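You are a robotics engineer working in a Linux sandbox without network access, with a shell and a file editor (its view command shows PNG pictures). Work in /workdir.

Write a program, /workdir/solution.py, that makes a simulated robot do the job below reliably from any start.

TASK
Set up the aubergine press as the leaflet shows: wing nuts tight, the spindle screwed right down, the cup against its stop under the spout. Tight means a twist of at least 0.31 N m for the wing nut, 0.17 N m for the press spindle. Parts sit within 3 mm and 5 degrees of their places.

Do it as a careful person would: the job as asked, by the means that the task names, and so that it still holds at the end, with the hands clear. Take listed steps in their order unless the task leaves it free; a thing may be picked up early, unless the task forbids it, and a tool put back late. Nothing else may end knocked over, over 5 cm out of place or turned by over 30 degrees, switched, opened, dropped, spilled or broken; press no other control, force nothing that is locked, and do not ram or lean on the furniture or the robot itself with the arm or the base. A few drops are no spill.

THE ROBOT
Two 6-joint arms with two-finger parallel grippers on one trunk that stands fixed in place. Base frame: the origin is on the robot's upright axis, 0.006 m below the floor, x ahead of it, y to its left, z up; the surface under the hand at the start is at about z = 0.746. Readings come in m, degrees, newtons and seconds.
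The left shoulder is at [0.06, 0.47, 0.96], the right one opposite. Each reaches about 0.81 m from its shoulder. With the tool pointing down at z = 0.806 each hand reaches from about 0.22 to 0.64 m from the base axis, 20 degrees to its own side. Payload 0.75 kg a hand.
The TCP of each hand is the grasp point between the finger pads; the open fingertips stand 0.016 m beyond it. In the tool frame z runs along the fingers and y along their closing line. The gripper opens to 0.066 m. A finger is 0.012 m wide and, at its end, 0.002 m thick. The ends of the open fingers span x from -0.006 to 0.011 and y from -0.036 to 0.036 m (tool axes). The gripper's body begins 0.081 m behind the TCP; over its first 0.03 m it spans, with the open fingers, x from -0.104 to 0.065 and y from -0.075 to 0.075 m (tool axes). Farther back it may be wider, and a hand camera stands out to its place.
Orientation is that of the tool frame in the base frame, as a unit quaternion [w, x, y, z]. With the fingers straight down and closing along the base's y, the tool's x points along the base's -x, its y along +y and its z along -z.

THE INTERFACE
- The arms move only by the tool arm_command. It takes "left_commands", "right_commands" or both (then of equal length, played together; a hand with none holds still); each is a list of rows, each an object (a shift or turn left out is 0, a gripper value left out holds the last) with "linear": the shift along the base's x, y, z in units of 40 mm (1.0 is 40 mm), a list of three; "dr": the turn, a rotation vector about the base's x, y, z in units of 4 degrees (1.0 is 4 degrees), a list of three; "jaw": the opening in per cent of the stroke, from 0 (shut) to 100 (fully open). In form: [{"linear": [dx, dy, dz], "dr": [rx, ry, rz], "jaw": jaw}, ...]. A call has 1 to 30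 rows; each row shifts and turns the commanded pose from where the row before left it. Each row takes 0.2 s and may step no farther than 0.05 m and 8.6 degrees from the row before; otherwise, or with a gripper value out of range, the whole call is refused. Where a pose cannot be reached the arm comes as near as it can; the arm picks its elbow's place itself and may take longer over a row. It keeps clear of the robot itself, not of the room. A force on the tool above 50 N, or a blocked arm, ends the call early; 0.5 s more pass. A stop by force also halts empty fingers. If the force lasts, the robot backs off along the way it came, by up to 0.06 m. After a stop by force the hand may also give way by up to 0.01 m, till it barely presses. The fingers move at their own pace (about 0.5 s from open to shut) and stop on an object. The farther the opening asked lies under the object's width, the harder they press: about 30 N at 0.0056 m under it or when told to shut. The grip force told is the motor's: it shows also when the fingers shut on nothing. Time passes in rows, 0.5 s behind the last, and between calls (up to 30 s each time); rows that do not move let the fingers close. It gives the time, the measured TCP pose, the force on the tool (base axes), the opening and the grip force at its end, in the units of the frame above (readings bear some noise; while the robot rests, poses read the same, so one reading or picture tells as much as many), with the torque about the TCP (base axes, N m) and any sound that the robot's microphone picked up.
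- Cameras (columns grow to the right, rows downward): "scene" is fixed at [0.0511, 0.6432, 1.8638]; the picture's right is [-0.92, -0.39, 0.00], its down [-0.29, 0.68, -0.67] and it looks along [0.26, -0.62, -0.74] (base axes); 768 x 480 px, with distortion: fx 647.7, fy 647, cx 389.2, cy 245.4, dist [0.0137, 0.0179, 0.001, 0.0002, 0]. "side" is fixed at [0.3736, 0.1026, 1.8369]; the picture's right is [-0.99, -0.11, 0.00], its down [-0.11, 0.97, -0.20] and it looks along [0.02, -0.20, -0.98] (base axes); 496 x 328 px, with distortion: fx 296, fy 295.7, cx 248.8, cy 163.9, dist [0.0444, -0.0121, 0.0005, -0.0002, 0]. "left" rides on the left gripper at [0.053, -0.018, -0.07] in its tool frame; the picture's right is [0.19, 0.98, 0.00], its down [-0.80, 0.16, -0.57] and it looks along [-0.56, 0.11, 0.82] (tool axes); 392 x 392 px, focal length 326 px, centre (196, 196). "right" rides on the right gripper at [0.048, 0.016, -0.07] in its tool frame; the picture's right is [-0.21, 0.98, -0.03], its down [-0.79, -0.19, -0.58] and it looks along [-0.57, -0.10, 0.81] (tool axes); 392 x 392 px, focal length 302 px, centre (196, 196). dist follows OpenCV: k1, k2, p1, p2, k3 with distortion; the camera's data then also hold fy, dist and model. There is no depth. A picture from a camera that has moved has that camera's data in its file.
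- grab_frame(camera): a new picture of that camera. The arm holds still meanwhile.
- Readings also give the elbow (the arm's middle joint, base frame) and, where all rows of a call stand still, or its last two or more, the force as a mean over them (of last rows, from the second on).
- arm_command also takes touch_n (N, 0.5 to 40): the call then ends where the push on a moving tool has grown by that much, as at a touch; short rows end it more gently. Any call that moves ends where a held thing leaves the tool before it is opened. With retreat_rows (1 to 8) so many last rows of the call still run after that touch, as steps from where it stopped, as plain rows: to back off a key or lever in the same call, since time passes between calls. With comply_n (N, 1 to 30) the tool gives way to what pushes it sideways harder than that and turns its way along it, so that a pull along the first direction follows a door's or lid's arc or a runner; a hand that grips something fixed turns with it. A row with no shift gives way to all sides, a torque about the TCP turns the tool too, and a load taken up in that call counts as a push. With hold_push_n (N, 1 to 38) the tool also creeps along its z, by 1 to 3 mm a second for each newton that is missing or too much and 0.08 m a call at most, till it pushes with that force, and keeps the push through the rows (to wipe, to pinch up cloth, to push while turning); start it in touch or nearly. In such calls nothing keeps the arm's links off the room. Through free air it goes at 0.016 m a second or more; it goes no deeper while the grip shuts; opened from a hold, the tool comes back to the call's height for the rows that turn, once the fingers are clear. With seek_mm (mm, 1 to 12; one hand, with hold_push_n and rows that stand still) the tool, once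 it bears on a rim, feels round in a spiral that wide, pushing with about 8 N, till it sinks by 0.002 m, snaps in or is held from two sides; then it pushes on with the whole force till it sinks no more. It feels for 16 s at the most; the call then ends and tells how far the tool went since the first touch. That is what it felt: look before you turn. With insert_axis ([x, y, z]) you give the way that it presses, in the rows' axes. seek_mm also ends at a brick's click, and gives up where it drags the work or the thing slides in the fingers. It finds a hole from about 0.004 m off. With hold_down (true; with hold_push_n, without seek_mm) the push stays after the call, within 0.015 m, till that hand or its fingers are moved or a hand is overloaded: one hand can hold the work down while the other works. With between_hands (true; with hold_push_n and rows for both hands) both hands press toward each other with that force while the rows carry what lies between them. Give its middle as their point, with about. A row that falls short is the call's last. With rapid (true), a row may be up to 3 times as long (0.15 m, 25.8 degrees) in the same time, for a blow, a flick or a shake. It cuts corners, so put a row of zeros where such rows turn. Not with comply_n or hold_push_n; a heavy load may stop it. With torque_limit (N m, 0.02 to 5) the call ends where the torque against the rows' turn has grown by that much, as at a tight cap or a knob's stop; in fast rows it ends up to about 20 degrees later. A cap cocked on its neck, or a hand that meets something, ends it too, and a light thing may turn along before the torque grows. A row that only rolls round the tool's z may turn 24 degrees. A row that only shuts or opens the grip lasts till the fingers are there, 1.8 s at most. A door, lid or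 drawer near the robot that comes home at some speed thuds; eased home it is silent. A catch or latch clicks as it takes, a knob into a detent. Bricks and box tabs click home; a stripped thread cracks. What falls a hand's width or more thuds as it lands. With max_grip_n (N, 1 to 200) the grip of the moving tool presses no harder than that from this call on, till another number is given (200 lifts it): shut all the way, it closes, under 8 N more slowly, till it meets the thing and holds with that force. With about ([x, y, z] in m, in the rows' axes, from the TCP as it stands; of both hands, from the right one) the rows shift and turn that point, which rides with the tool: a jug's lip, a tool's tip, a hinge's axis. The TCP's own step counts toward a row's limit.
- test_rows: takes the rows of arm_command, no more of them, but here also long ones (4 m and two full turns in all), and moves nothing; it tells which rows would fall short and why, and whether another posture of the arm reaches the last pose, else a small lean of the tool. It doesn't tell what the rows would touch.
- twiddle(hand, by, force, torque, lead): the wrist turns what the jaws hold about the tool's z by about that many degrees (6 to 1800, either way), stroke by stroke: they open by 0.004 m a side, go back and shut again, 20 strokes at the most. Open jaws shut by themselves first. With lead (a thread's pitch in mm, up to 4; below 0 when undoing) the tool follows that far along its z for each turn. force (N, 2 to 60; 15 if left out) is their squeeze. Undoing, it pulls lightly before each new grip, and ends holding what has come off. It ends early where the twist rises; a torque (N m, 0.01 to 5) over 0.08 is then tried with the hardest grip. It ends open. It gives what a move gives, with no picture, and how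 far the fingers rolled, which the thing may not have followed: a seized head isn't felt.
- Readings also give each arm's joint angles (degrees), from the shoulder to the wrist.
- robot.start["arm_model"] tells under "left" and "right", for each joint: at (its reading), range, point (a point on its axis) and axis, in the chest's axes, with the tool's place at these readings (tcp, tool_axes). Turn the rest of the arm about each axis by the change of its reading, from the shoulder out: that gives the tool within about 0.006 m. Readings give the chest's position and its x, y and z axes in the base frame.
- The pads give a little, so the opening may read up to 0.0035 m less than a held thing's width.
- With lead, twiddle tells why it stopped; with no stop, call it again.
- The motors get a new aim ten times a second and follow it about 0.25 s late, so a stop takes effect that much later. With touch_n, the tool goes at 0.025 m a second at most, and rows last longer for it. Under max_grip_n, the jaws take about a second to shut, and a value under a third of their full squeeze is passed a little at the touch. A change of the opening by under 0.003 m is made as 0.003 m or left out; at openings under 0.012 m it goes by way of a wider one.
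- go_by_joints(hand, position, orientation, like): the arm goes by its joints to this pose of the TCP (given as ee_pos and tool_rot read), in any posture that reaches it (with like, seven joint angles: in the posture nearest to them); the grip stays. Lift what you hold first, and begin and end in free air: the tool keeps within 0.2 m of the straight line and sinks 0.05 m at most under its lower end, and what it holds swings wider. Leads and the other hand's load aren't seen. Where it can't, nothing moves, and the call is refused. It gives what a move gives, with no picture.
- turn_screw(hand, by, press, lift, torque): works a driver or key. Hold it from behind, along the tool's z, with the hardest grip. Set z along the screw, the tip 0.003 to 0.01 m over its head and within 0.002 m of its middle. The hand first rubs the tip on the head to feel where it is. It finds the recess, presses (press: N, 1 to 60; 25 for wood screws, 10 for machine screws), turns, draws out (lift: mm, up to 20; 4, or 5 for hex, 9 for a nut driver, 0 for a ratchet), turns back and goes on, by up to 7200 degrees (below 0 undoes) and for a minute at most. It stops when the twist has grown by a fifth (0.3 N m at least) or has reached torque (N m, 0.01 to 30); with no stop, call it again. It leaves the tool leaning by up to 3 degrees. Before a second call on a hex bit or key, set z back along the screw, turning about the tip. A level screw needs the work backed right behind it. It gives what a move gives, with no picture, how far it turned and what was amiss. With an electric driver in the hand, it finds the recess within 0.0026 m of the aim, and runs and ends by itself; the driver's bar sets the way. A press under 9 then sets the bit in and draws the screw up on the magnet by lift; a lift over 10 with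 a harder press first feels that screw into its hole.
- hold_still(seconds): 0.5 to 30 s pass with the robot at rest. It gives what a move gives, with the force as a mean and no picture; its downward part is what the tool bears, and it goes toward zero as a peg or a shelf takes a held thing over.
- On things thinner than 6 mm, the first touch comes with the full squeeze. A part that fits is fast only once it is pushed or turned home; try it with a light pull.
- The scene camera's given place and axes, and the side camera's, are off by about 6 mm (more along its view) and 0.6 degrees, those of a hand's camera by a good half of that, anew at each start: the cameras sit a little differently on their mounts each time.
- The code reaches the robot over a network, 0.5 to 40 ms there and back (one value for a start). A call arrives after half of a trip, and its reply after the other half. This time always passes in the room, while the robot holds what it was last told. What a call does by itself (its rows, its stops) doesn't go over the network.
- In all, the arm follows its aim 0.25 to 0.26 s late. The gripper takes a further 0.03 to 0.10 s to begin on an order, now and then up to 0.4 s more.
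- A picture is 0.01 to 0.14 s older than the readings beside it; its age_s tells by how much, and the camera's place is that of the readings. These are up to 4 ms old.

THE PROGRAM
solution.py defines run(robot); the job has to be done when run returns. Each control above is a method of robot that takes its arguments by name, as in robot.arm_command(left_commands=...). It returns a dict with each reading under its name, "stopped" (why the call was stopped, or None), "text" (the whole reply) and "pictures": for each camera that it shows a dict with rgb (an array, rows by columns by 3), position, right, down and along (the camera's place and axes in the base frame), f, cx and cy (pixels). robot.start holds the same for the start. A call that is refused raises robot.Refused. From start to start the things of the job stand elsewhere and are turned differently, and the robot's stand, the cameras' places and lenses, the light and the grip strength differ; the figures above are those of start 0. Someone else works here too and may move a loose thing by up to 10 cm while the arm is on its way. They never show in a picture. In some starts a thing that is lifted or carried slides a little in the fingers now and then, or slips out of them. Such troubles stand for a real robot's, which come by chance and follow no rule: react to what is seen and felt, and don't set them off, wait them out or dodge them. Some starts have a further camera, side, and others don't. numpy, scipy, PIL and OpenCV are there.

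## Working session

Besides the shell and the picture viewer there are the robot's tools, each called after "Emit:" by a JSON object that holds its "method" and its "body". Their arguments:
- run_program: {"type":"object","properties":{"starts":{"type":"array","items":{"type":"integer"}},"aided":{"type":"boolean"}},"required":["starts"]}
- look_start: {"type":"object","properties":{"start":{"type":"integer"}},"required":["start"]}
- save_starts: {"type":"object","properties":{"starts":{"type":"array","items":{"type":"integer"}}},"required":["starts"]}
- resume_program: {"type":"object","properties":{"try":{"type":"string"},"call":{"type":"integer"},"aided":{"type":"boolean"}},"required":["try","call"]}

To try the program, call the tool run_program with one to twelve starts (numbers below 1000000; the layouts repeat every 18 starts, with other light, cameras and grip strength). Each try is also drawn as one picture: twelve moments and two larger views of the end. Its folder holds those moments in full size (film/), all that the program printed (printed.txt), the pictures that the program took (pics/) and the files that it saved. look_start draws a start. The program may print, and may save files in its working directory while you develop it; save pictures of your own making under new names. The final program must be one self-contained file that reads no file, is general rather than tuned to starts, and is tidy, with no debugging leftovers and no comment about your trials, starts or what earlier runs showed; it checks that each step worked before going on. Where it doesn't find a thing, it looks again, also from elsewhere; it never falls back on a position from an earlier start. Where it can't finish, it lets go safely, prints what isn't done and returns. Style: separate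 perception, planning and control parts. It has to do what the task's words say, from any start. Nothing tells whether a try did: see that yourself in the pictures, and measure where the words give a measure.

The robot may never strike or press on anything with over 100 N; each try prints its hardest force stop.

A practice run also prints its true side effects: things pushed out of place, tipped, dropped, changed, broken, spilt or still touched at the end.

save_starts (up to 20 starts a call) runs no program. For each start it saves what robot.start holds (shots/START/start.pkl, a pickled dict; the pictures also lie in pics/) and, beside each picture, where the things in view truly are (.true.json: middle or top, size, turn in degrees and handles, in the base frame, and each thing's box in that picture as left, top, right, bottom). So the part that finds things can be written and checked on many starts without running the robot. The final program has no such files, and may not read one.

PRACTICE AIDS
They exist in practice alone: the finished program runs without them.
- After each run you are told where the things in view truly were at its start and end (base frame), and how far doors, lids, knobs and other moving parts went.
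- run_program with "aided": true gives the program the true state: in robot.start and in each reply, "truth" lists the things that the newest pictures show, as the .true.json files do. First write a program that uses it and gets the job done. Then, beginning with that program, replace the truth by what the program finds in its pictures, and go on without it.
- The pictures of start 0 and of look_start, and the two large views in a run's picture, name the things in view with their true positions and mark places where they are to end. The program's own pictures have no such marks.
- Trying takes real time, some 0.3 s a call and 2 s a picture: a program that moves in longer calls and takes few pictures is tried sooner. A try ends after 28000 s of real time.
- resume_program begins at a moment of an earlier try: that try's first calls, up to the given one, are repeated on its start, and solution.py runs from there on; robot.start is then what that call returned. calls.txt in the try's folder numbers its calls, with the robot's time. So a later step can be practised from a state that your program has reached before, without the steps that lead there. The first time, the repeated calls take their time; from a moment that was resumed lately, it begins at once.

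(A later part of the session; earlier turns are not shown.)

```bash
cd /workdir && ls . src exp dev runs tmp | head -150 && cat src/a_geom.py src/b_shapes.py
```

```text
.:
build.py
dev
exp
lib.py
mont.py
pics
plot.py
runs
shots
solution.py
src
start0
tmp

dev:
wrap.py

exp:
e1.py
e2.py
e3.py
tour.py

runs:
002_start14
003_start0
004_start0
004_start1
004_start2
004_start7
005_start0
005_start1
006_start0

src:
a_geom.py
b_shapes.py
c_calib.py
d_vision.py
e_scene.py
f_plan.py
g_control.py
h_job.py
kin.py

tmp:
P0.pkl
a.png
all.py
cal0.pkl
cal1.pkl
cal2.pkl
cal7.pkl
det.py
fitm.py
fitm2.py
lay.py
layouts.pkl
leaf.png
left.png
m1.py
m2.py
measure.py
ortho.py
plan.py
right.png
sc0.png
sc1.png
sc2.png
sfm.py
sfm0.pkl
sfm1.pkl
sfm2.pkl
sfm7.pkl
steps.py
sysid.py
sysid2.py
t.py
tri.py
"""Sets up the aubergine press with two soft six-joint arms.

Parts of this file: geometry, shapes, perception, planning, control, and the job itself.
Lengths are in metres and angles in radians unless a name says otherwise.
"""
import itertools
import math
from collections import namedtuple

import cv2
import numpy as np
from scipy import ndimage, sparse
from scipy.optimize import least_squares
from scipy.sparse.csgraph import connected_components
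from scipy.spatial import ConvexHull
from scipy.spatial.transform import Rotation

DEG = math.pi / 180
MM = 1e-3
UP = np.array([0.0, 0.0, 1.0])
SIDE = {"left": 1.0, "right": -1.0}
OTHER = {"left": "right", "right": "left"}


class Trouble(Exception):
    """A step did not work out."""


# ======================================================================================
# Geometry and kinematics
# ======================================================================================

UPPER_ARM, FOREARM, HAND_LENGTH = 0.3059, 0.3000, 0.1997
ELBOW_CRANK = 11.2 * DEG
JOINT_LOW = np.array([-175.0, -104.0, 2.0, -175.0, -105.0, -175.0]) * DEG
JOINT_HIGH = np.array([175.0, 70.0, 178.0, 175.0, 126.0, 175.0]) * DEG


def norm(v):
    return np.linalg.norm(v, axis=-1)


def unit(v):
    v = np.asarray(v, float)
    return v / np.maximum(np.linalg.norm(v, axis=-1, keepdims=True), 1e-12)


def level(v):
    return np.asarray(v, float) * [1.0, 1.0, 0.0]


def bearing(v):
    return math.atan2(v[1], v[0])


def along(heading):
    return np.array([math.cos(heading), math.sin(heading), 0.0])


def wrap(angle, period=2 * math.pi):
    return (angle + period / 2) % period - period / 2


def rot(vector):
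    return cv2.Rodrigues(np.asarray(vector, float))[0]


def rotvec(matrix):
    return Rotation.from_matrix(matrix).as_rotvec()


def rot_z(a):
    c, s = math.cos(a), math.sin(a)
    return np.array([[c, -s, 0.0], [s, c, 0.0], [0.0, 0.0, 1.0]])


def rot_y(a):
    c, s = math.cos(a), math.sin(a)
    return np.array([[c, 0.0, s], [0.0, 1.0, 0.0], [-s, 0.0, c]])


def skew(v):
    s = np.zeros(v.shape + (3,))
    s[..., 0, 1], s[..., 0, 2], s[..., 1, 2] = -v[..., 2], v[..., 1], -v[..., 0]
    return s - np.swapaxes(s, -1, -2)


class Pose:
    """A rigid frame: origin p, axes in the columns of r."""

    def __init__(self, p=(0.0, 0.0, 0.0), r=None):
        self.p = np.array(p, float)
        self.r = np.eye(3) if r is None else r

    def __matmul__(self, other):
        if isinstance(other, Pose):
            return Pose(self.p + self.r @ other.p, self.r @ other.r)
        return np.asarray(other, float) @ self.r.T + self.p

    def inverse(self):
        return Pose(-self.r.T @ self.p, self.r.T)

    def local(self, points):
        return (points - self.p) @ self.r

    def shifted(self, by):
        return Pose(self.p + by, self.r)

    def turned(self, vector, about=None):
        r = rot(vector)
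        return Pose(self.p if about is None else about + r @ (self.p - about), r @ self.r)

    def minus(self, other):
        """The shift and the turn that lead from the other frame to this one."""
        return np.concatenate([self.p - other.p, rotvec(self.r @ other.r.T)])

    @property
    def yaw(self):
        return bearing(self.r[:, 0])

    @property
    def tilt(self):
        return math.acos(max(-1.0, min(1.0, self.r[2, 2])))


def tool_axes(heading, lean, roll=0.0):
    """Fingers leaning from straight down toward the heading; without roll they close level."""
    return rot_z(heading) @ rot_y(math.pi - lean) @ rot_z(roll)


def shoulder(hand):
    return np.array([0.06, 0.47 * SIDE[hand], 0.96])


def skeleton(hand, q):
    """Elbow, wrist and tool pose of the nominal arm."""
    m = -SIDE[hand]
    waist = rot_z(m * q[0])
    elbow = shoulder(hand) + UPPER_ARM * (waist @ rot_y(q[1] + ELBOW_CRANK))[:, 2]
    forearm = waist @ rot_y(q[1] + q[2])
    wrist = elbow + FOREARM * forearm[:, 2]
    r = forearm @ rot_z(m * q[3]) @ rot_y(q[4]) @ rot_z(m * q[5])
    return elbow, wrist, Pose(wrist + HAND_LENGTH * r[:, 2], r)


def forward(hand, q):
    return skeleton(hand, q)[2]


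def inverse(hand, tool):
    """Joints of the nominal arm, elbow up; beyond its reach the arm comes out stretched."""
    m = -SIDE[hand]
    w = tool.p - HAND_LENGTH * tool.r[:, 2] - shoulder(hand)
    d = math.sqrt(w @ w)
    c = max(-1.0, min(1.0, (d * d - UPPER_ARM ** 2 - FOREARM ** 2) / (2 * UPPER_ARM * FOREARM)))
    bend = math.acos(c)
    q1 = math.acos(w[2] / d) - math.atan2(FOREARM * math.sin(bend), UPPER_ARM + FOREARM * c) - ELBOW_CRANK
    q2 = bend + ELBOW_CRANK
    e = (rot_z(bearing(w)) @ rot_y(q1 + q2)).T @ tool.r
    return np.array([m * bearing(w), q1, q2, m * math.atan2(e[1, 2], e[0, 2]),
                     math.acos(max(-1.0, min(1.0, e[2, 2]))), m * math.atan2(e[2, 1], -e[2, 0])])


def jacobian(hand, q, point=(0.0, 0.0, 0.0)):
    """How a point of the tool frame shifts, and the tool turns, with each joint."""
    elbow, wrist, tool = skeleton(hand, q)
    m = -SIDE[hand]
    across = rot_z(m * q[0])[:, 1]
    axes = np.array([m * UP, across, across, m * unit(wrist - elbow), tool.r @ rot_z(-m * q[5])[:, 1], m * tool.r[:, 2]])
    hinges = np.array([shoulder(hand), shoulder(hand), elbow, wrist, wrist, wrist])
    return np.hstack([np.cross(axes, tool @ point - hinges), axes]).T


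def straight(start, goal, count):
    way = goal.minus(start)
    return [start.turned(t * way[3:]).shifted(t * way[:3]) for t in np.linspace(0, 1, count)]


def read_pose(reply, hand):
    w, x, y, z = reply[hand + "_tool_rot"]
    return Pose(reply[hand + "_ee_pos"], Rotation.from_quat([x, y, z, w]).as_matrix())


# ======================================================================================
# Shapes (in millimetres, at scale 1; the scale is measured at each start)
# ======================================================================================

def spaced(length):
    """Fractions at which an edge of this length is sampled."""
    count = int(min(max(1.5 * abs(length) ** 0.6, 2), 60))
    return (np.arange(count) + 0.5) / count


class Tube:
    """An upright cylinder. It may have a bore, have six lobes, or be a sector (middle, half width in degrees)."""

    def __init__(self, radius, low, high, bore=0.0, at=(0.0, 0.0), sector=(0, 180), lobes=0.0):
        self.radius, self.low, self.high, self.bore, self.lobes = radius, low, high, bore, lobes
        self.at = np.array([*at, 0.0])
        self.middle, self.half = np.radians(sector)
        points, tangents = [], []
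        for r, z in itertools.product((radius, bore) if bore else (radius,), (low, high)):
            a = self.middle + self.half * (2 * spaced(2 * self.half * r) - 1)
            outward = np.column_stack([np.cos(a), np.sin(a), 0 * a])
            points.append(self.at + (r + lobes * np.cos(6 * a))[:, None] * outward + z * UP)
            tangents.append(unit(r * np.cross(UP, outward) - 6 * lobes * np.sin(6 * a)[:, None] * outward))
        self.points, self.tangents = np.vstack(points), np.vstack(tangents)
        self.heights = np.outer(low + (high - low) * spaced(high - low), UP)

    def outline(self, eye):
        e = eye - self.at
        graze = math.acos(min(1.0, self.radius / max(math.hypot(e[0], e[1]), 1e-6)))
        flanks = [self.at + self.radius * along(a) + self.heights for a in (bearing(e) - graze, bearing(e) + graze)
                  if abs(wrap(a - self.middle)) <= self.half and not self.lobes]
        return (np.vstack([self.points] + flanks),
                np.vstack([self.tangents, np.tile(UP, (len(flanks) * len(self.heights), 1))]))

    def hides(self, eye, points):
        p, d = points - self.at, eye - points
        a, b = d[:, 0] ** 2 + d[:, 1] ** 2 + 1e-9, p[:, 0] * d[:, 0] + p[:, 1] * d[:, 1]
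        nearest = p[:, 0] ** 2 + p[:, 1] ** 2 - b * b / a
        planes = (np.array([[self.low + SKIN], [self.high - SKIN]]) - p[:, 2]) / (d[:, 2] + 1e-9)
        chord = np.sqrt(np.maximum((self.radius - SKIN) ** 2 - nearest, 0) / a)
        enter = np.maximum(np.maximum(planes.min(0), -b / a - chord), 0)
        leave = np.minimum(np.minimum(planes.max(0), -b / a + chord), 1)
        hidden = enter < leave
        if self.bore:
            walls = [self.distance(points + t[:, None] * d) < -SKIN / 2 for t in (enter, leave)]
            hidden &= walls[0] | walls[1]
        return hidden

    def distance(self, points):
        p = points - self.at
        r = np.hypot(p[..., 0], p[..., 1])
        aside = np.maximum(r - self.radius, self.bore - r) if self.bore else r - self.radius - self.lobes
        if self.half < 3:
            aside = np.maximum(aside, r * (abs(wrap(np.arctan2(p[..., 1], p[..., 0]) - self.middle)) - self.half))
        beyond = np.maximum(self.low - p[..., 2], p[..., 2] - self.high)
        return np.where((aside > 0) & (beyond > 0), np.hypot(aside, beyond), np.maximum(aside, beyond))


class Hull:
    """The convex body that some corners span."""

    def __init__(self, corners):
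        corners = np.array(corners, float)
        hull = ConvexHull(corners)
        self.planes = np.unique(hull.equations.round(5), axis=0)
        points, tangents = [], []
        for i, neighbours in enumerate(hull.neighbors):
            for j in neighbours:
                if i < j and hull.equations[i, :3] @ hull.equations[j, :3] < 0.7:
                    a, b = corners[np.intersect1d(hull.simplices[i], hull.simplices[j])]
                    points.append(a + np.outer(spaced(norm(b - a)), b - a))
                    tangents.append(np.tile(unit(b - a), (len(points[-1]), 1)))
        self.points, self.tangents = np.vstack(points), np.vstack(tangents)

    def outline(self, eye):
        return self.points, self.tangents

    def hides(self, eye, points):
        gap = points @ self.planes[:, :3].T + self.planes[:, 3] + SKIN
        rate = (eye - points) @ self.planes[:, :3].T + 1e-9
        enter = np.where(rate < 0, -gap / rate, 0).max(1, initial=0)
        return enter < np.where(rate > 0, -gap / rate, 1).min(1, initial=1)

    def distance(self, points):
        return (points @ self.planes[:, :3].T + self.planes[:, 3]).max(-1)


def box(xs, ys, zs):
    return Hull(list(itertools.product(xs, ys, zs)))


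class Thing:
    """A body made of tubes and hulls, at a pose and a scale."""

    def __init__(self, kind, pose, scale=1.0, solids=None):
        self.kind, self.pose, self.scale = kind, pose, scale
        self.solids = SHAPES[kind] if solids is None else solids

    def at(self, pose, scale=None):
        return Thing(self.kind, pose, scale or self.scale, self.solids)

    def point(self, x, y, z):
        return self.pose @ (np.array([x, y, z]) * self.scale * MM)

    def own(self, points):
        return self.pose.local(points) / (self.scale * MM)

    def outline(self, eye):
        """Points and tangents of the edges that an eye at this place sees."""
        e = self.own(eye)
        points, tangents = map(np.vstack, zip(*(s.outline(e) for s in self.solids)))
        for solid in self.solids:
            seen = ~solid.hides(e, points)
            points, tangents = points[seen], tangents[seen]
        return self.pose @ (points * self.scale * MM), tangents @ self.pose.r.T

    def hides(self, eye, points):
        e, p = self.own(eye), self.own(points)
        return np.any([s.hides(e, p) for s in self.solids], axis=0)

    def distance(self, points):
        p = self.own(points)
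        return np.min([s.distance(p) for s in self.solids], axis=0) * self.scale * MM

    def bounds_distance(self, points):
        """A quick figure that the distance is not under."""
        corners, p = np.vstack([s.points for s in self.solids]), self.own(points)
        return (np.maximum(corners.min(0) - p, p - corners.max(0)).max(-1) - 2) * self.scale * MM

    def surface(self):
        """Points on the thing's edges and on its upright faces."""
        layers = [s.points for s in self.solids]
        layers += [level(s.points[::3]) + h for s in self.solids if isinstance(s, Tube) for h in s.heights[1::3]]
        return self.pose @ (np.vstack(layers) * self.scale * MM)


def press_shape():
    solids = [box((-141.3, 80.5), (-116.1, 116.1), (0, PLATE_TOP)), Tube(45, PLATE_TOP, 67),
              Tube(72.4, 67, 86.5, 69.4, sector=(0, 170)), Tube(69.4, 67, DISH_FLOOR),
              box((-93.3, -69), (-10.4, 10.4), (67, DISH_FLOOR)),
              Tube(33.2, PLATE_TOP, 22.6, 28.0, at=(CUP_PLACE, 0), sector=(0, 90))]
    for s in (-1, 1):
        solids += [Tube(3.7, PLATE_TOP, THREAD_TOP, at=(0, s * ROD_OFFSET)),
                   Tube(3.0, THREAD_TOP, ROD_TOP, at=(0, s * ROD_OFFSET)),
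                   box((-93.3, -71), (s * 10.4, s * 13.0), (67, 81.5))]
    return solids + [Tube(56, DISH_FLOOR, 77, 52, sector=(a, 11)) for a in (45, 135, 225, 315)]


def wing(side):
    return Hull([(side * x, y, z) for x, z in ((8, 1), (23, 14), (22, 22), (16, 23), (8, 11)) for y in (-2, 2)])


def finger_shape(side, sections):
    return Hull([(x, side * y, z) for z, xs, ys in sections for x in xs for y in ys])


SKIN = 0.15
JAW_STROKE = 0.066
PLATE_TOP, DISH_FLOOR, THREAD_TOP, ROD_TOP, ROD_OFFSET, CUP_PLACE = 15.0, 70.0, 196.0, 200.0, 91.3, -108.0
SHAPES = {
    "press": press_shape(),
    "basket": [Tube(48.5, 0, 81, 46.5), Tube(46.5, 0, 50)],
    "plunger": [Tube(44, 0, 12), Tube(14, 12, 46)],
    "tube": [Tube(10.1, 0, 158, 5.5)],
    "crossbar": [box((-109.5, 109.5), (-17.2, 17.2), (0, 12.2)), Tube(13, 12.2, 18.2, 7)]
    + [Tube(5.5, 11, 12.2, at=(s * ROD_OFFSET, 0)) for s in (-1, 1)],
    "nut": [Tube(9, 0, 11, 4.8), wing(-1), wing(1)],
    "spindle": [Tube(6, 0, 66), Tube(10, 66, 80), Tube(26, 80, 96, lobes=2.4)],
    "cup": [Tube(27.5, 0, 41, 25.5), Tube(25.5, 0, 2)],
    "block": [box((-101, 101), (-30.4, 30.4), (0, 32.5))],
    "leaflet": [Hull([(x, y, z) for x, z in ((-97, 0), (97, 0), (50, 268)) for y in (-212, 212)])],
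    "gripper": [box((-19, 21), (-76, 76), (-106, -77)), box((-32, 28), (-28, 28), (-215, -106)),
                box((-107, -32), (-23, 23), (-146, -89))],
    "link": [Tube(33, -25, 325)],
    "trunk": [box((-300, 183), (-620, 620), (0, 838))] + [Tube(85, 835, 1000, at=(60, s * 470)) for s in (-1, 1)],
}
FINGER_SECTIONS = ((16, (-2, 8.5), (0, 1.5)), (-35, (-13, 19), (3.5, 22)), (-55, (-24, 31), (5.5, 26)),
                   (-80, (-17, 24), (6, 26)))
FINGERS = {s: [finger_shape(s, FINGER_SECTIONS[:2]), finger_shape(s, FINGER_SECTIONS[1:])] for s in (-1, 1)}
```

```bash
cd /workdir && cat src/c_calib.py src/d_vision.py
```

```text
# ======================================================================================
# Perception: cameras, and calibration of arms and cameras from the pictures
# ======================================================================================

def given_camera(picture):
    u, _, vt = np.linalg.svd(np.array([picture["right"], picture["down"], picture["along"]], float).T)
    return Pose(picture["position"], u @ vt)


class View:
    """One picture as an ideal pinhole camera takes it, with the arms' state at that time."""

    def __init__(self, name, picture, joints, openings):
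        self.name, self.joints, self.openings = name, joints, openings
        self.rgb = np.ascontiguousarray(picture["rgb"], np.uint8)
        self.size = np.array(self.rgb.shape[1::-1])
        self.given_f = self.f = float(picture["f"])
        self.centre = np.array([picture["cx"], picture["cy"]], float) - 0.5
        self.pose = given_camera(picture)
        self.cache = {}
        if picture.get("dist") is not None:
            ideal = np.array([[self.f, 0, self.centre[0]], [0, self.f, self.centre[1]], [0, 0, 1]])
            real = ideal.copy()
            real[1, 1] = picture.get("fy", self.f)
            maps = cv2.initUndistortRectifyMap(real, np.array(picture["dist"], float), None, ideal,
                                               tuple(map(int, self.size)), cv2.CV_32FC1)
            self.rgb = cv2.remap(self.rgb, *maps, cv2.INTER_CUBIC, borderMode=cv2.BORDER_REPLICATE)

    def project(self, points):
        c = self.pose.local(points)
        pixels = self.centre + self.f * c[..., :2] / np.maximum(c[..., 2:], 1e-3)
        return np.where(c[..., 2:] > 0.01, pixels, -1e4)

    def rays(self, pixels):
        flat = (pixels - self.centre) / self.f
        return unit(np.concatenate([flat, np.ones_like(flat[..., :1])], -1) @ self.pose.r.T)

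    def contains(self, pixels, margin=3):
        return np.all((pixels >= margin) & (pixels <= self.size - 1 - margin), axis=-1)

    def derivative(self, points):
        """Pixel motion for each metre that the points move, n x 2 x 3."""
        c = self.pose.local(points)
        z = np.maximum(c[:, 2], 0.02)
        d = np.zeros((len(c), 2, 3))
        d[:, 0, 0] = d[:, 1, 1] = 1 / z
        d[:, :, 2] = -c[:, :2] / z[:, None] ** 2
        return self.f * d @ self.pose.r.T


class Rig:
    """Where arms and cameras truly are, given their readings.

    Errors of a camera: shift, turn, focal length. A hand adds its base's shift and tilt and
    its six joint offsets.
    """

    FIXED_SPREAD = np.array([6 * MM, 6 * MM, 12 * MM] + [0.6 * DEG] * 3 + [0.004])
    HAND_SPREAD = np.array([5 * MM] * 3 + [0.3 * DEG] * 3 + [0.004] + [6 * MM, 6 * MM, 3 * MM] + [0.4 * DEG] * 2
                           + [a * DEG for a in (1.5, 0.6, 0.6, 5, 3, 3)])

    def __init__(self, start):
        self.mounts, self.errors = {}, {}
        self.table = None
        for name, picture in start["pictures"].items():
            self.add_camera(name, picture, start)

    def add_camera(self, name, picture, reply):
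        given = given_camera(picture)
        self.mounts[name] = read_pose(reply, name).inverse() @ given if name in SIDE else given
        self.errors[name] = np.zeros(len(self.spread(name)))

    def spread(self, name):
        return self.HAND_SPREAD if name in SIDE else self.FIXED_SPREAD

    def base(self, hand):
        e = self.errors[hand]
        return Pose().turned([e[10], e[11], 0.0], shoulder(hand)).shifted(e[7:10])

    def tool(self, hand, q):
        return self.base(hand) @ forward(hand, q + self.errors[hand][12:])

    def limbs(self, hand, q):
        """Shoulder, elbow and wrist, and the tool's pose."""
        elbow, wrist, tool = skeleton(hand, q + self.errors[hand][12:])
        base = self.base(hand)
        return base @ np.array([shoulder(hand), elbow, wrist]), base @ tool

    def bodies(self, hand, q, opening):
        """The arm as things: two fingers, the gripper and two links."""
        hinges, tool = self.limbs(hand, q)
        things = [Thing("finger", tool @ Pose([0, s * opening / 2, 0]), solids=FINGERS[s]) for s in FINGERS]
        things.append(Thing("gripper", tool))
        across = unit(np.cross(UP, hinges[2] - hinges[0]))
        for start, way in zip(hinges, unit(np.diff(hinges, axis=0))):
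            things.append(Thing("link", Pose(start, np.column_stack([np.cross(across, way), across, way]))))
        return things

    def joints(self, hand, tool):
        return inverse(hand, self.base(hand).inverse() @ tool) - self.errors[hand][12:]

    def mount(self, name):
        e = self.errors[name]
        return self.mounts[name] @ Pose(e[:3], rot(e[3:6]))

    def camera(self, name, joints):
        return self.tool(name, joints[name]) @ self.mount(name) if name in SIDE else self.mount(name)

    def view(self, name, picture, joints, openings):
        if name in SIDE:
            joints = {**joints, name: inverse(name, given_camera(picture) @ self.mounts[name].inverse())}
        return self.place(View(name, picture, joints, openings))

    def place(self, view):
        view.pose = self.camera(view.name, view.joints)
        view.f = view.given_f * (1 + self.errors[view.name][6])
        return view

    def sensitivity(self, view):
        """How the camera's place, turn and focal length follow its errors, 7 x n."""
        errors, step = self.errors[view.name], 1e-5
        columns = np.zeros((7, len(errors)))
        for i in range(len(errors)):
            errors[i] += step
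            moved = self.camera(view.name, view.joints)
            errors[i] -= step
            spin = moved.r @ view.pose.r.T
            columns[:6, i] = np.array([*(moved.p - view.pose.p), spin[2, 1], spin[0, 2], spin[1, 0]]) / step
        columns[6, 6] = 1.0
        return columns


def features(view):
    if "features" not in view.cache:
        grey = cv2.cvtColor(view.rgb, cv2.COLOR_RGB2GRAY)
        bright = max(np.percentile(grey, 90), 20)
        lit = cv2.morphologyEx((grey > 0.3 * bright).astype(np.uint8), cv2.MORPH_CLOSE, np.ones((15, 15)))
        sift = cv2.SIFT_create(1500 if view.name in SIDE else 4000, 3, 0.004 * bright / 170, 12, 1.6, True)
        keys, codes = sift.detectAndCompute(grey, cv2.erode(lit, np.ones((11, 11))))
        if codes is None:
            codes = np.ones((0, 128), np.float32)
        view.cache["features"] = (np.array([k.pt for k in keys]).reshape(-1, 2),
                                  np.sqrt(codes / np.maximum(codes.sum(1, keepdims=True), 1)))
    return view.cache["features"]


def match_pair(a, b, slack):
    """Pairs of features of two views whose rays meet within the slack angle."""
    (pa, ca), (pb, cb) = features(a), features(b)
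    none = np.zeros((0, 2), int)
    if min(len(pa), len(pb)) < 20 or a.pose.r[:, 2] @ b.pose.r[:, 2] < 0.2:
        return none
    baseline = b.pose.p - a.pose.p
    planes = unit(np.cross(baseline, a.rays(pa))).astype(np.float32)
    apart = np.abs(planes @ b.rays(pb).T.astype(np.float32))
    limit = slack * (1 + 0.1 / max(norm(baseline), 0.01))
    likeness = (ca @ cb.T) * (apart < max(limit, 0.03))
    rows, best, back = np.arange(len(pa)), likeness.argmax(1), likeness.argmax(0)
    first = likeness[rows, best]
    likeness[rows, best] = 0
    sure = (1 - first < 0.6 * (1 - likeness.max(1))) & (back[best] == rows) & (apart[rows, best] < limit)
    rows = rows[sure & (first > 0.88)]
    if len(rows) < 10:
        return none
    if slack > 1 * DEG:
        _, agree = cv2.findEssentialMat((pa[rows] - a.centre) / a.f, (pb[best[rows]] - b.centre) / b.f,
                                        np.eye(3), cv2.USAC_FAST, 0.99, 1.2 / 330)
        if agree is None or agree.sum() < 10:
            return none
        rows = rows[agree[:, 0] > 0]
    return np.column_stack([rows, best[rows]])


class Bundle:
    """Adjusts the rig's errors, and the points that several pictures share, until all agree."""

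    def __init__(self, rig, views, slack):
        self.rig, self.views = rig, views
        first = np.cumsum([0] + [len(features(v)[0]) for v in views])
        links = np.vstack([match_pair(views[i], views[j], slack) + first[[i, j]]
                           for i, j in itertools.combinations(range(len(views)), 2)])
        if len(links) < 100:
            raise Trouble("the pictures have too little in common to calibrate the arms")
        graph = sparse.coo_matrix((np.ones(len(links)), links.T), shape=(first[-1], first[-1]))
        track = connected_components(graph, directed=False)[1]
        shared = np.bincount(track)[track] >= 2
        self.seen_in = np.repeat(np.arange(len(views)), np.diff(first))[shared]
        self.pixels = np.vstack([features(v)[0] for v in views])[shared]
        self.track = np.unique(track[shared], return_inverse=True)[1]
        self.points = self.triangulate()
        self.on_table = np.zeros(len(self.points), bool)
        self.misses = None

    def total(self, values):
        sums = np.zeros((self.track.max() + 1,) + values.shape[1:])
        np.add.at(sums, self.track, values)
        return sums

    def triangulate(self):
        rays = np.vstack([v.rays(self.pixels[self.seen_in == i]) for i, v in enumerate(self.views)])
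        eyes = np.array([v.pose.p for v in self.views])[self.seen_in]
        across = np.eye(3) - rays[:, :, None] * rays[:, None]
        pull = 2e-4
        aims = np.einsum("nij,nj->ni", across, eyes) + pull * (eyes + 0.6 * rays)
        return np.linalg.solve(self.total(across + pull * np.eye(3)), self.total(aims)[..., None])[..., 0]

    def find_table(self):
        """Marks the points on the table's top; they tell which way is up."""
        p = self.points
        near = (p[:, 0] > 0.22) & (p[:, 0] < 0.9) & (abs(p[:, 1]) < 0.6) & (abs(p[:, 2] - 0.745) < 0.05)
        near &= self.total(1.0 * (self.misses < 1.0)) >= 2
        if near.sum() < 20:
            raise Trouble("the table was not found")
        basis = np.column_stack([p[:, :2], np.ones(len(p))])
        plane = least_squares(lambda a: basis[near] @ a - p[near, 2], [0.0, 0.0, np.median(p[near, 2])],
                              loss="cauchy", f_scale=1.5 * MM).x
        self.on_table = near & (abs(basis @ plane - p[:, 2]) < 2 * MM)
        self.rig.table = float(np.median(p[self.on_table, 2]))

    def step(self, scale):
        """One robust Gauss-Newton step; misses beyond the scale (pixels) count less and less."""
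        rig, names = self.rig, sorted({v.name for v in self.views})
        first = dict(zip(names, np.cumsum([0] + [len(rig.errors[n]) for n in names])))
        count = sum(len(rig.errors[n]) for n in names) + 1
        miss = np.zeros((len(self.track), 2))
        by_point, by_error = np.zeros(miss.shape + (3,)), np.zeros(miss.shape + (count,))
        for i, view in enumerate(self.views):
            mine = self.seen_in == i
            points = self.points[self.track[mine]]
            pixels, d = view.project(points), view.derivative(points)
            by_camera = np.concatenate([-d, d @ skew(points - view.pose.p), (pixels - view.centre)[..., None]], 2)
            columns = rig.sensitivity(view)
            by_error[mine, :, first[view.name]:first[view.name] + columns.shape[1]] = by_camera @ columns
            miss[mine], by_point[mine] = pixels - self.pixels[mine], d
        self.misses = norm(miss)
        weight = ((self.misses < 300) / np.hypot(scale, self.misses))[:, None]
        miss, by_point, by_error = miss * weight, by_point * weight[..., None], by_error * weight[..., None]
        flat = by_error.reshape(-1, count)
        stiffness = np.concatenate([rig.spread(n) ** -2.0 for n in names] + [[1.0]])
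        h_errors = flat.T @ flat + np.diag(stiffness)
        g_errors = flat.T @ miss.ravel() + stiffness * np.concatenate([rig.errors[n] for n in names] + [[0.0]])
        transposed = by_point.transpose(0, 2, 1)
        h_points = self.total(transposed @ by_point) + np.eye(3)
        h_mixed = self.total(transposed @ by_error)
        g_points = self.total((transposed @ miss[..., None])[..., 0])
        if self.on_table.any():
            height = self.points[:, 2] - rig.table
            pull = self.on_table / ((1.5 * MM) ** 2 + height ** 2)
            h_points[:, 2, 2] += pull
            h_mixed[:, 2, -1] -= pull
            h_errors[-1, -1] += pull.sum()
            g_points[:, 2] += pull * height
            g_errors[-1] -= pull @ height
        loose = np.linalg.inv(h_points)
        carried = (loose @ h_mixed).reshape(-1, count)
        change = -np.linalg.solve(h_errors - h_mixed.reshape(-1, count).T @ carried,
                                  g_errors - carried.T @ g_points.ravel())
        self.points -= np.clip((loose @ (g_points + h_mixed @ change)[..., None])[..., 0], -0.15, 0.15)
        for name in names:
            rig.errors[name] += change[first[name]:first[name] + len(rig.errors[name])]
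        if self.on_table.any():
            rig.table += change[-1]
        for view in self.views:
            rig.place(view)


def calibrate(rig, views):
    """Calibrates the rig; gives the number of features that agree for each camera."""
    for slack, scales in ((9 * DEG, np.geomspace(25, 0.7, 18)), (0.5 * DEG, np.geomspace(2, 0.5, 4))):
        bundle = Bundle(rig, views, slack)
        for scale in scales:
            bundle.step(scale)
        bundle.find_table()
        for _ in range(4):
            bundle.step(0.5)
    agreeing = np.array([v.name for v in views])[bundle.seen_in[bundle.misses < 1.0]]
    return {name: int((agreeing == name).sum()) for name in rig.errors}


# ======================================================================================
# Perception: finding things and fitting their shapes to the edges in the pictures
# ======================================================================================

EDGE_BINS = 8
KEY_HEIGHTS = {"press": (PLATE_TOP, 86.5), "basket": (81,), "plunger": (12, 46), "tube": (158,), "crossbar": (12.2,),
               "nut": (11, 22), "spindle": (96,), "cup": (41,), "block": (32.5,), "leaflet": (0, 268)}
SYMMETRY = {"press": 360, "leaflet": 360, "crossbar": 180, "block": 180, "nut": 180, "spindle": 60}


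def levelled(view):
    """The picture at a standard brightness."""
    image = view.rgb.astype(np.float32)
    return cv2.GaussianBlur(image * np.float32(170 / max(np.percentile(image[::4, ::4].max(-1), 85), 30)), (0, 0), 0.6)


def slopes(image):
    return cv2.Scharr(image, -1, 1, 0, scale=1 / 32), cv2.Scharr(image, -1, 0, 1, scale=1 / 32)


def edge_field(image):
    """For each pixel the edge's strength (0 to 1) times the cosine and sine of twice its normal's angle."""
    gx, gy = slopes(image)
    xx, yy, xy = (cv2.transform(a * b, np.ones((1, 3))) for a, b in ((gx, gx), (gy, gy), (gx, gy)))
    size = np.sqrt(xx + yy) + 1e-3
    return cv2.merge([xx - yy, 2 * xy]) / (size * (size + 12))[..., None]


def edge_pyramid(view):
    """Edge strength by direction, pooled ever more coarsely."""
    if "pyramid" not in view.cache:
        angles = 2 * math.pi * np.arange(EDGE_BINS) / EDGE_BINS
        maps = edge_field(levelled(view)) @ np.array([np.cos(angles), np.sin(angles)], np.float32)
        maps, view.cache["pyramid"] = np.clip(255 * maps, 0, 255).astype(np.uint8), []
        for _ in range(4):
            view.cache["pyramid"].append(cv2.GaussianBlur(maps, (0, 0), 0.6))
            maps = np.ascontiguousarray(cv2.dilate(maps, np.ones((3, 3)))[::2, ::2])
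    return view.cache["pyramid"]


def edge_peaks(view, pixels, normals, reach):
    """Offsets and strengths of the edges that lie along each normal."""
    offsets = np.arange(-reach, reach + 0.01, 0.5)
    places = (pixels[:, None] + offsets[:, None] * normals[:, None]).astype(np.float32)
    if "slopes" not in view.cache:
        view.cache["slopes"] = slopes(levelled(view))
    gx, gy = (cv2.remap(g, places, None, cv2.INTER_CUBIC) for g in view.cache["slopes"])
    nx, ny = normals[:, None, :1], normals[:, None, 1:]
    g = np.maximum(norm(gx * nx + gy * ny) - norm(gy * nx - gx * ny), 0)
    before, here, after = g[:, :-2], g[:, 1:-1], g[:, 2:]
    fine = np.clip(0.5 * (before - after) / np.minimum(before - 2 * here + after, -1e-6), -0.5, 0.5)
    return offsets[1:-1] + 0.5 * fine, ((here >= before) & (here > after)) * here ** 2 / (here ** 2 + 25)


def arm_screens(rig, view):
    """The parts of the robot that may hide something in this view."""
    return [body for hand in SIDE for body in rig.bodies(hand, view.joints[hand], view.openings[hand])
            if hand != view.name or body.kind == "finger"]


def unscreened(rig, view):
    """A mask of the pixels that do not show the robot."""
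    if "unscreened" not in view.cache:
        grid = np.stack(np.meshgrid(*(np.arange(1.5, n, 4) for n in view.size)), -1)
        rays = view.rays(grid.reshape(-1, 2))
        hidden = np.any([b.hides(view.pose.p, view.pose.p + 3 * rays) for b in arm_screens(rig, view)], axis=0)
        hidden = cv2.resize(hidden.reshape(grid.shape[:2]).astype(np.float32), tuple(map(int, view.size)))
        view.cache["unscreened"] = cv2.erode((hidden < 0.1).astype(np.uint8), np.ones((7, 7)),
                                             borderType=cv2.BORDER_CONSTANT, borderValue=0)
    return view.cache["unscreened"]


def leeway(shift_mm, turn_deg, scale=0.0):
    return np.array([*np.multiply(shift_mm, MM), *np.radians(turn_deg), scale]) + 1e-7


class EdgeFit:
    """Fits a thing's pose, and perhaps its scale, to the edges in some views.

    The spread tells how far the guess may be off. A thing in a hand is given and fitted in that
    hand's tool frame, and turns about the grasp point.
    """

    def __init__(self, rig, guess, views, spread, others=(), hand=None):
        self.rig, self.guess, self.views, self.spread, self.others = rig, guess, views, spread, others
        self.frames = [rig.tool(hand, v.joints[hand]) if hand else Pose() for v in views]
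        self.pivot = np.zeros(3) if hand else guess.pose.p
        self.change, self.covariance = np.zeros(7), np.diag(spread ** 2)
        self.quality, self.count = 0.0, 0
        self.search()
        for width in (1.3, 0.9, 0.7):
            self.refine(width)

    @property
    def thing(self):
        pose = self.guess.pose.turned(self.change[3:6], self.pivot).shifted(self.change[:3])
        return self.guess.at(pose, self.guess.scale * (1 + self.change[6]))

    def samples(self):
        """For each view that shows the thing: pixels, normals, and how the pixels follow the seven values."""
        thing = self.thing
        for view, frame in zip(self.views, self.frames):
            points, tangents = thing.at(frame @ thing.pose).outline(view.pose.p)
            pixels = view.project(points)
            seen = view.contains(pixels)
            seen[seen] = unscreened(self.rig, view)[tuple(pixels[seen].round().astype(int).T[::-1])] > 0
            for other in self.others:
                seen[seen] = ~other.hides(view.pose.p, points[seen])
            if seen.sum() >= 8:
                d, p = view.derivative(points[seen]), frame.local(points[seen])
                normals = unit((d @ tangents[seen, :, None])[..., 0])[:, ::-1] * [1, -1]
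                motion = np.concatenate([np.tile(np.eye(3), (len(p), 1, 1)), -skew(p - self.pivot - self.change[:3]),
                                         (p - thing.pose.p)[..., None]], 2)
                yield view, pixels[seen], normals, d @ frame.r @ motion

    def search(self):
        """Tries many poses and breeds the best, from coarse to fine."""
        random = np.random.default_rng(0)
        samples = [(view, *(a[::1 + len(pixels) // 120] for a in (pixels, normals, motion)))
                   for view, pixels, normals, motion in self.samples()]
        best = np.zeros((1, 7))
        for width in np.geomspace(1.2, 0.06, 7):
            tries = best[random.integers(len(best), size=500)] + width * random.standard_normal((500, 7))
            tries = np.vstack([best, tries])
            score, count = 0.0, 10
            for view, pixels, normals, motion in samples:
                motion = motion * self.spread
                coarse = int(np.clip(math.log2(0.6 * width * norm(motion).mean() + 1e-9), 0, 3))
                maps = edge_pyramid(view)[coarse]
                at = ((pixels[..., None] + motion @ tries.T) / 2 ** coarse + 0.5).astype(int)
                bins = np.round(np.arctan2(normals[:, 1], normals[:, 0]) * EDGE_BINS / math.pi).astype(int) % EDGE_BINS
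                score += maps[at[:, 1].clip(0, maps.shape[0] - 1), at[:, 0].clip(0, maps.shape[1] - 1),
                              bins[:, None]].sum(0) / 255
                count += len(pixels)
            best = tries[np.argsort(0.002 * (tries ** 2).sum(1) - score / count)[:25]]
        self.change = best[0] * self.spread

    def refine(self, width):
        """Draws the outline to the edges within the width (pixels); each view may be a little off as a whole."""
        terms = [(*edge_peaks(view, pixels, normals, 4), normals, (normals[:, None] @ motion)[:, 0], np.zeros(2))
                 for view, pixels, normals, motion in self.samples()]
        step = np.zeros(7)
        for _ in range(5):
            h, g, hits = np.diag(self.spread ** -2.0), -self.change / self.spread ** 2, 0.0
            shifts = []
            for offsets, strengths, normals, motion, shift in terms:
                pull = strengths * np.exp(-0.5 * ((offsets - (motion @ step + normals @ shift)[:, None]) / width) ** 2)
                pull /= pull.sum(1, keepdims=True) + 0.25
                hits += pull.sum()
                rows = np.hstack([motion, normals])
                a, b = (rows.T * pull.sum(1)) @ rows, rows.T @ (pull * offsets).sum(1)
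                gain = np.linalg.solve(a[7:, 7:] + np.eye(2) / 0.3 ** 2, np.column_stack([a[7:, :7], b[7:]]))
                h, g = h + a[:7, :7] - a[:7, 7:] @ gain[:, :7], g + b[:7] - a[:7, 7:] @ gain[:, 7]
                shifts.append(gain)
            self.covariance = np.linalg.inv(h)
            step = self.covariance @ g
            for term, gain in zip(terms, shifts):
                term[4][:] = gain[:, 7] - gain[:, :7] @ step
        self.change = self.change + step
        self.count = sum(len(term[0]) for term in terms)
        self.quality = hits / (0.8 * self.count + 10)


class TableMap:
    """The edges of several views laid over each other at given heights, to tell where a thing may be."""

    CELL, CORNER, CELLS = 1.5 * MM, np.array([0.17, -0.68]), (580, 860)

    def __init__(self, rig, views):
        self.rig, self.views, self.fields = rig, views, {}

    def field(self, z):
        """The mean edge field, and the mean yellowness, in a level plane."""
        key = round(z / (2 * MM))
        if key not in self.fields:
            total, count = np.zeros(self.CELLS[::-1] + (3,), np.float32), np.zeros(self.CELLS[::-1], np.float32)
            for view in self.views:
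                lens = np.array([[view.f, 0, view.centre[0]], [0, view.f, view.centre[1]], [0, 0, 1]])
                plane = np.column_stack([[self.CELL, 0, 0], [0, self.CELL, 0], [*self.CORNER, z] - view.pose.p])
                warp, flags = lens @ view.pose.r.T @ plane, cv2.INTER_LINEAR | cv2.WARP_INVERSE_MAP
                seen = cv2.warpPerspective(unscreened(self.rig, view), warp, self.CELLS, flags=flags)
                seen *= np.add.outer(*(warp[2, i] * np.arange(self.CELLS[i]) for i in (1, 0))) > -warp[2, 2]
                x, y, w, h = cv2.boundingRect(seen)
                if min(w, h) > 8:
                    image = cv2.warpPerspective(levelled(view), warp @ [[1, 0, x], [0, 1, y], [0, 0, 1]], (w, h),
                                                flags=flags)
                    layers = np.dstack([edge_field(image), np.log((image[..., 1] + 10) / (image[..., 2] + 10))])
                    total[y:y + h, x:x + w] += layers * seen[y:y + h, x:x + w, None]
                    count += seen
            self.fields[key] = cv2.GaussianBlur(total / (count[..., None] + 1), (0, 0), 0.8)
        return self.fields[key]

    def match(self, thing, yaw):
        """How well the thing's level edges agree with the map at each place."""
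        points, tangents = thing.at(Pose(r=rot_z(yaw))).outline(50 * UP)
        half = int(norm(level(points)).max() / self.CELL) + 2
        score, count = 0.0, 0
        for height in np.array(KEY_HEIGHTS[thing.kind]) * thing.scale * MM:
            chosen = (abs(points[:, 2] - height) < 5 * MM) & (abs(tangents[:, 2]) < 0.9)
            twice = 2 * np.arctan2(tangents[chosen, 1], tangents[chosen, 0])
            kernel = np.zeros((2 * half + 1, 2 * half + 1, 2), np.float32)
            cells = (points[chosen, :2] / self.CELL).round().astype(int) + half
            np.add.at(kernel, (cells[:, 1], cells[:, 0]), -np.column_stack([np.cos(twice), np.sin(twice)]))
            field = self.field(thing.pose.p[2] + height)
            score += sum(cv2.filter2D(field[..., i], -1, kernel[..., i], borderType=cv2.BORDER_CONSTANT)
                         for i in (0, 1))
            count += chosen.sum()
        return score / count

    def brass(self, z):
        """How much yellower each place is than its surroundings."""
        yellow = cv2.GaussianBlur(self.field(z)[..., 2], (0, 0), 3)
        return cv2.morphologyEx(yellow, cv2.MORPH_TOPHAT, np.ones((25, 25)))

    def candidates(self, thing, yaws):
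        """Poses of an upright thing whose height and scale are known, the likeliest first."""
        best, best_yaw = np.full(self.CELLS[::-1], -1.0), np.zeros(self.CELLS[::-1])
        for yaw in yaws:
            score = self.match(thing, yaw)
            best_yaw[score > best] = yaw
            best = np.maximum(best, score)
        if thing.kind == "nut":
            best = best + self.brass(thing.pose.p[2] + 11 * MM * thing.scale)
        rows, columns = np.nonzero((best == ndimage.maximum_filter(best, 15)) & (best > 0.02))
        for i in np.argsort(-best[rows, columns]):
            place = self.CORNER + self.CELL * np.array([columns[i], rows[i]])
            yield thing.at(Pose([*place, thing.pose.p[2]], rot_z(best_yaw[rows[i], columns[i]])))
```

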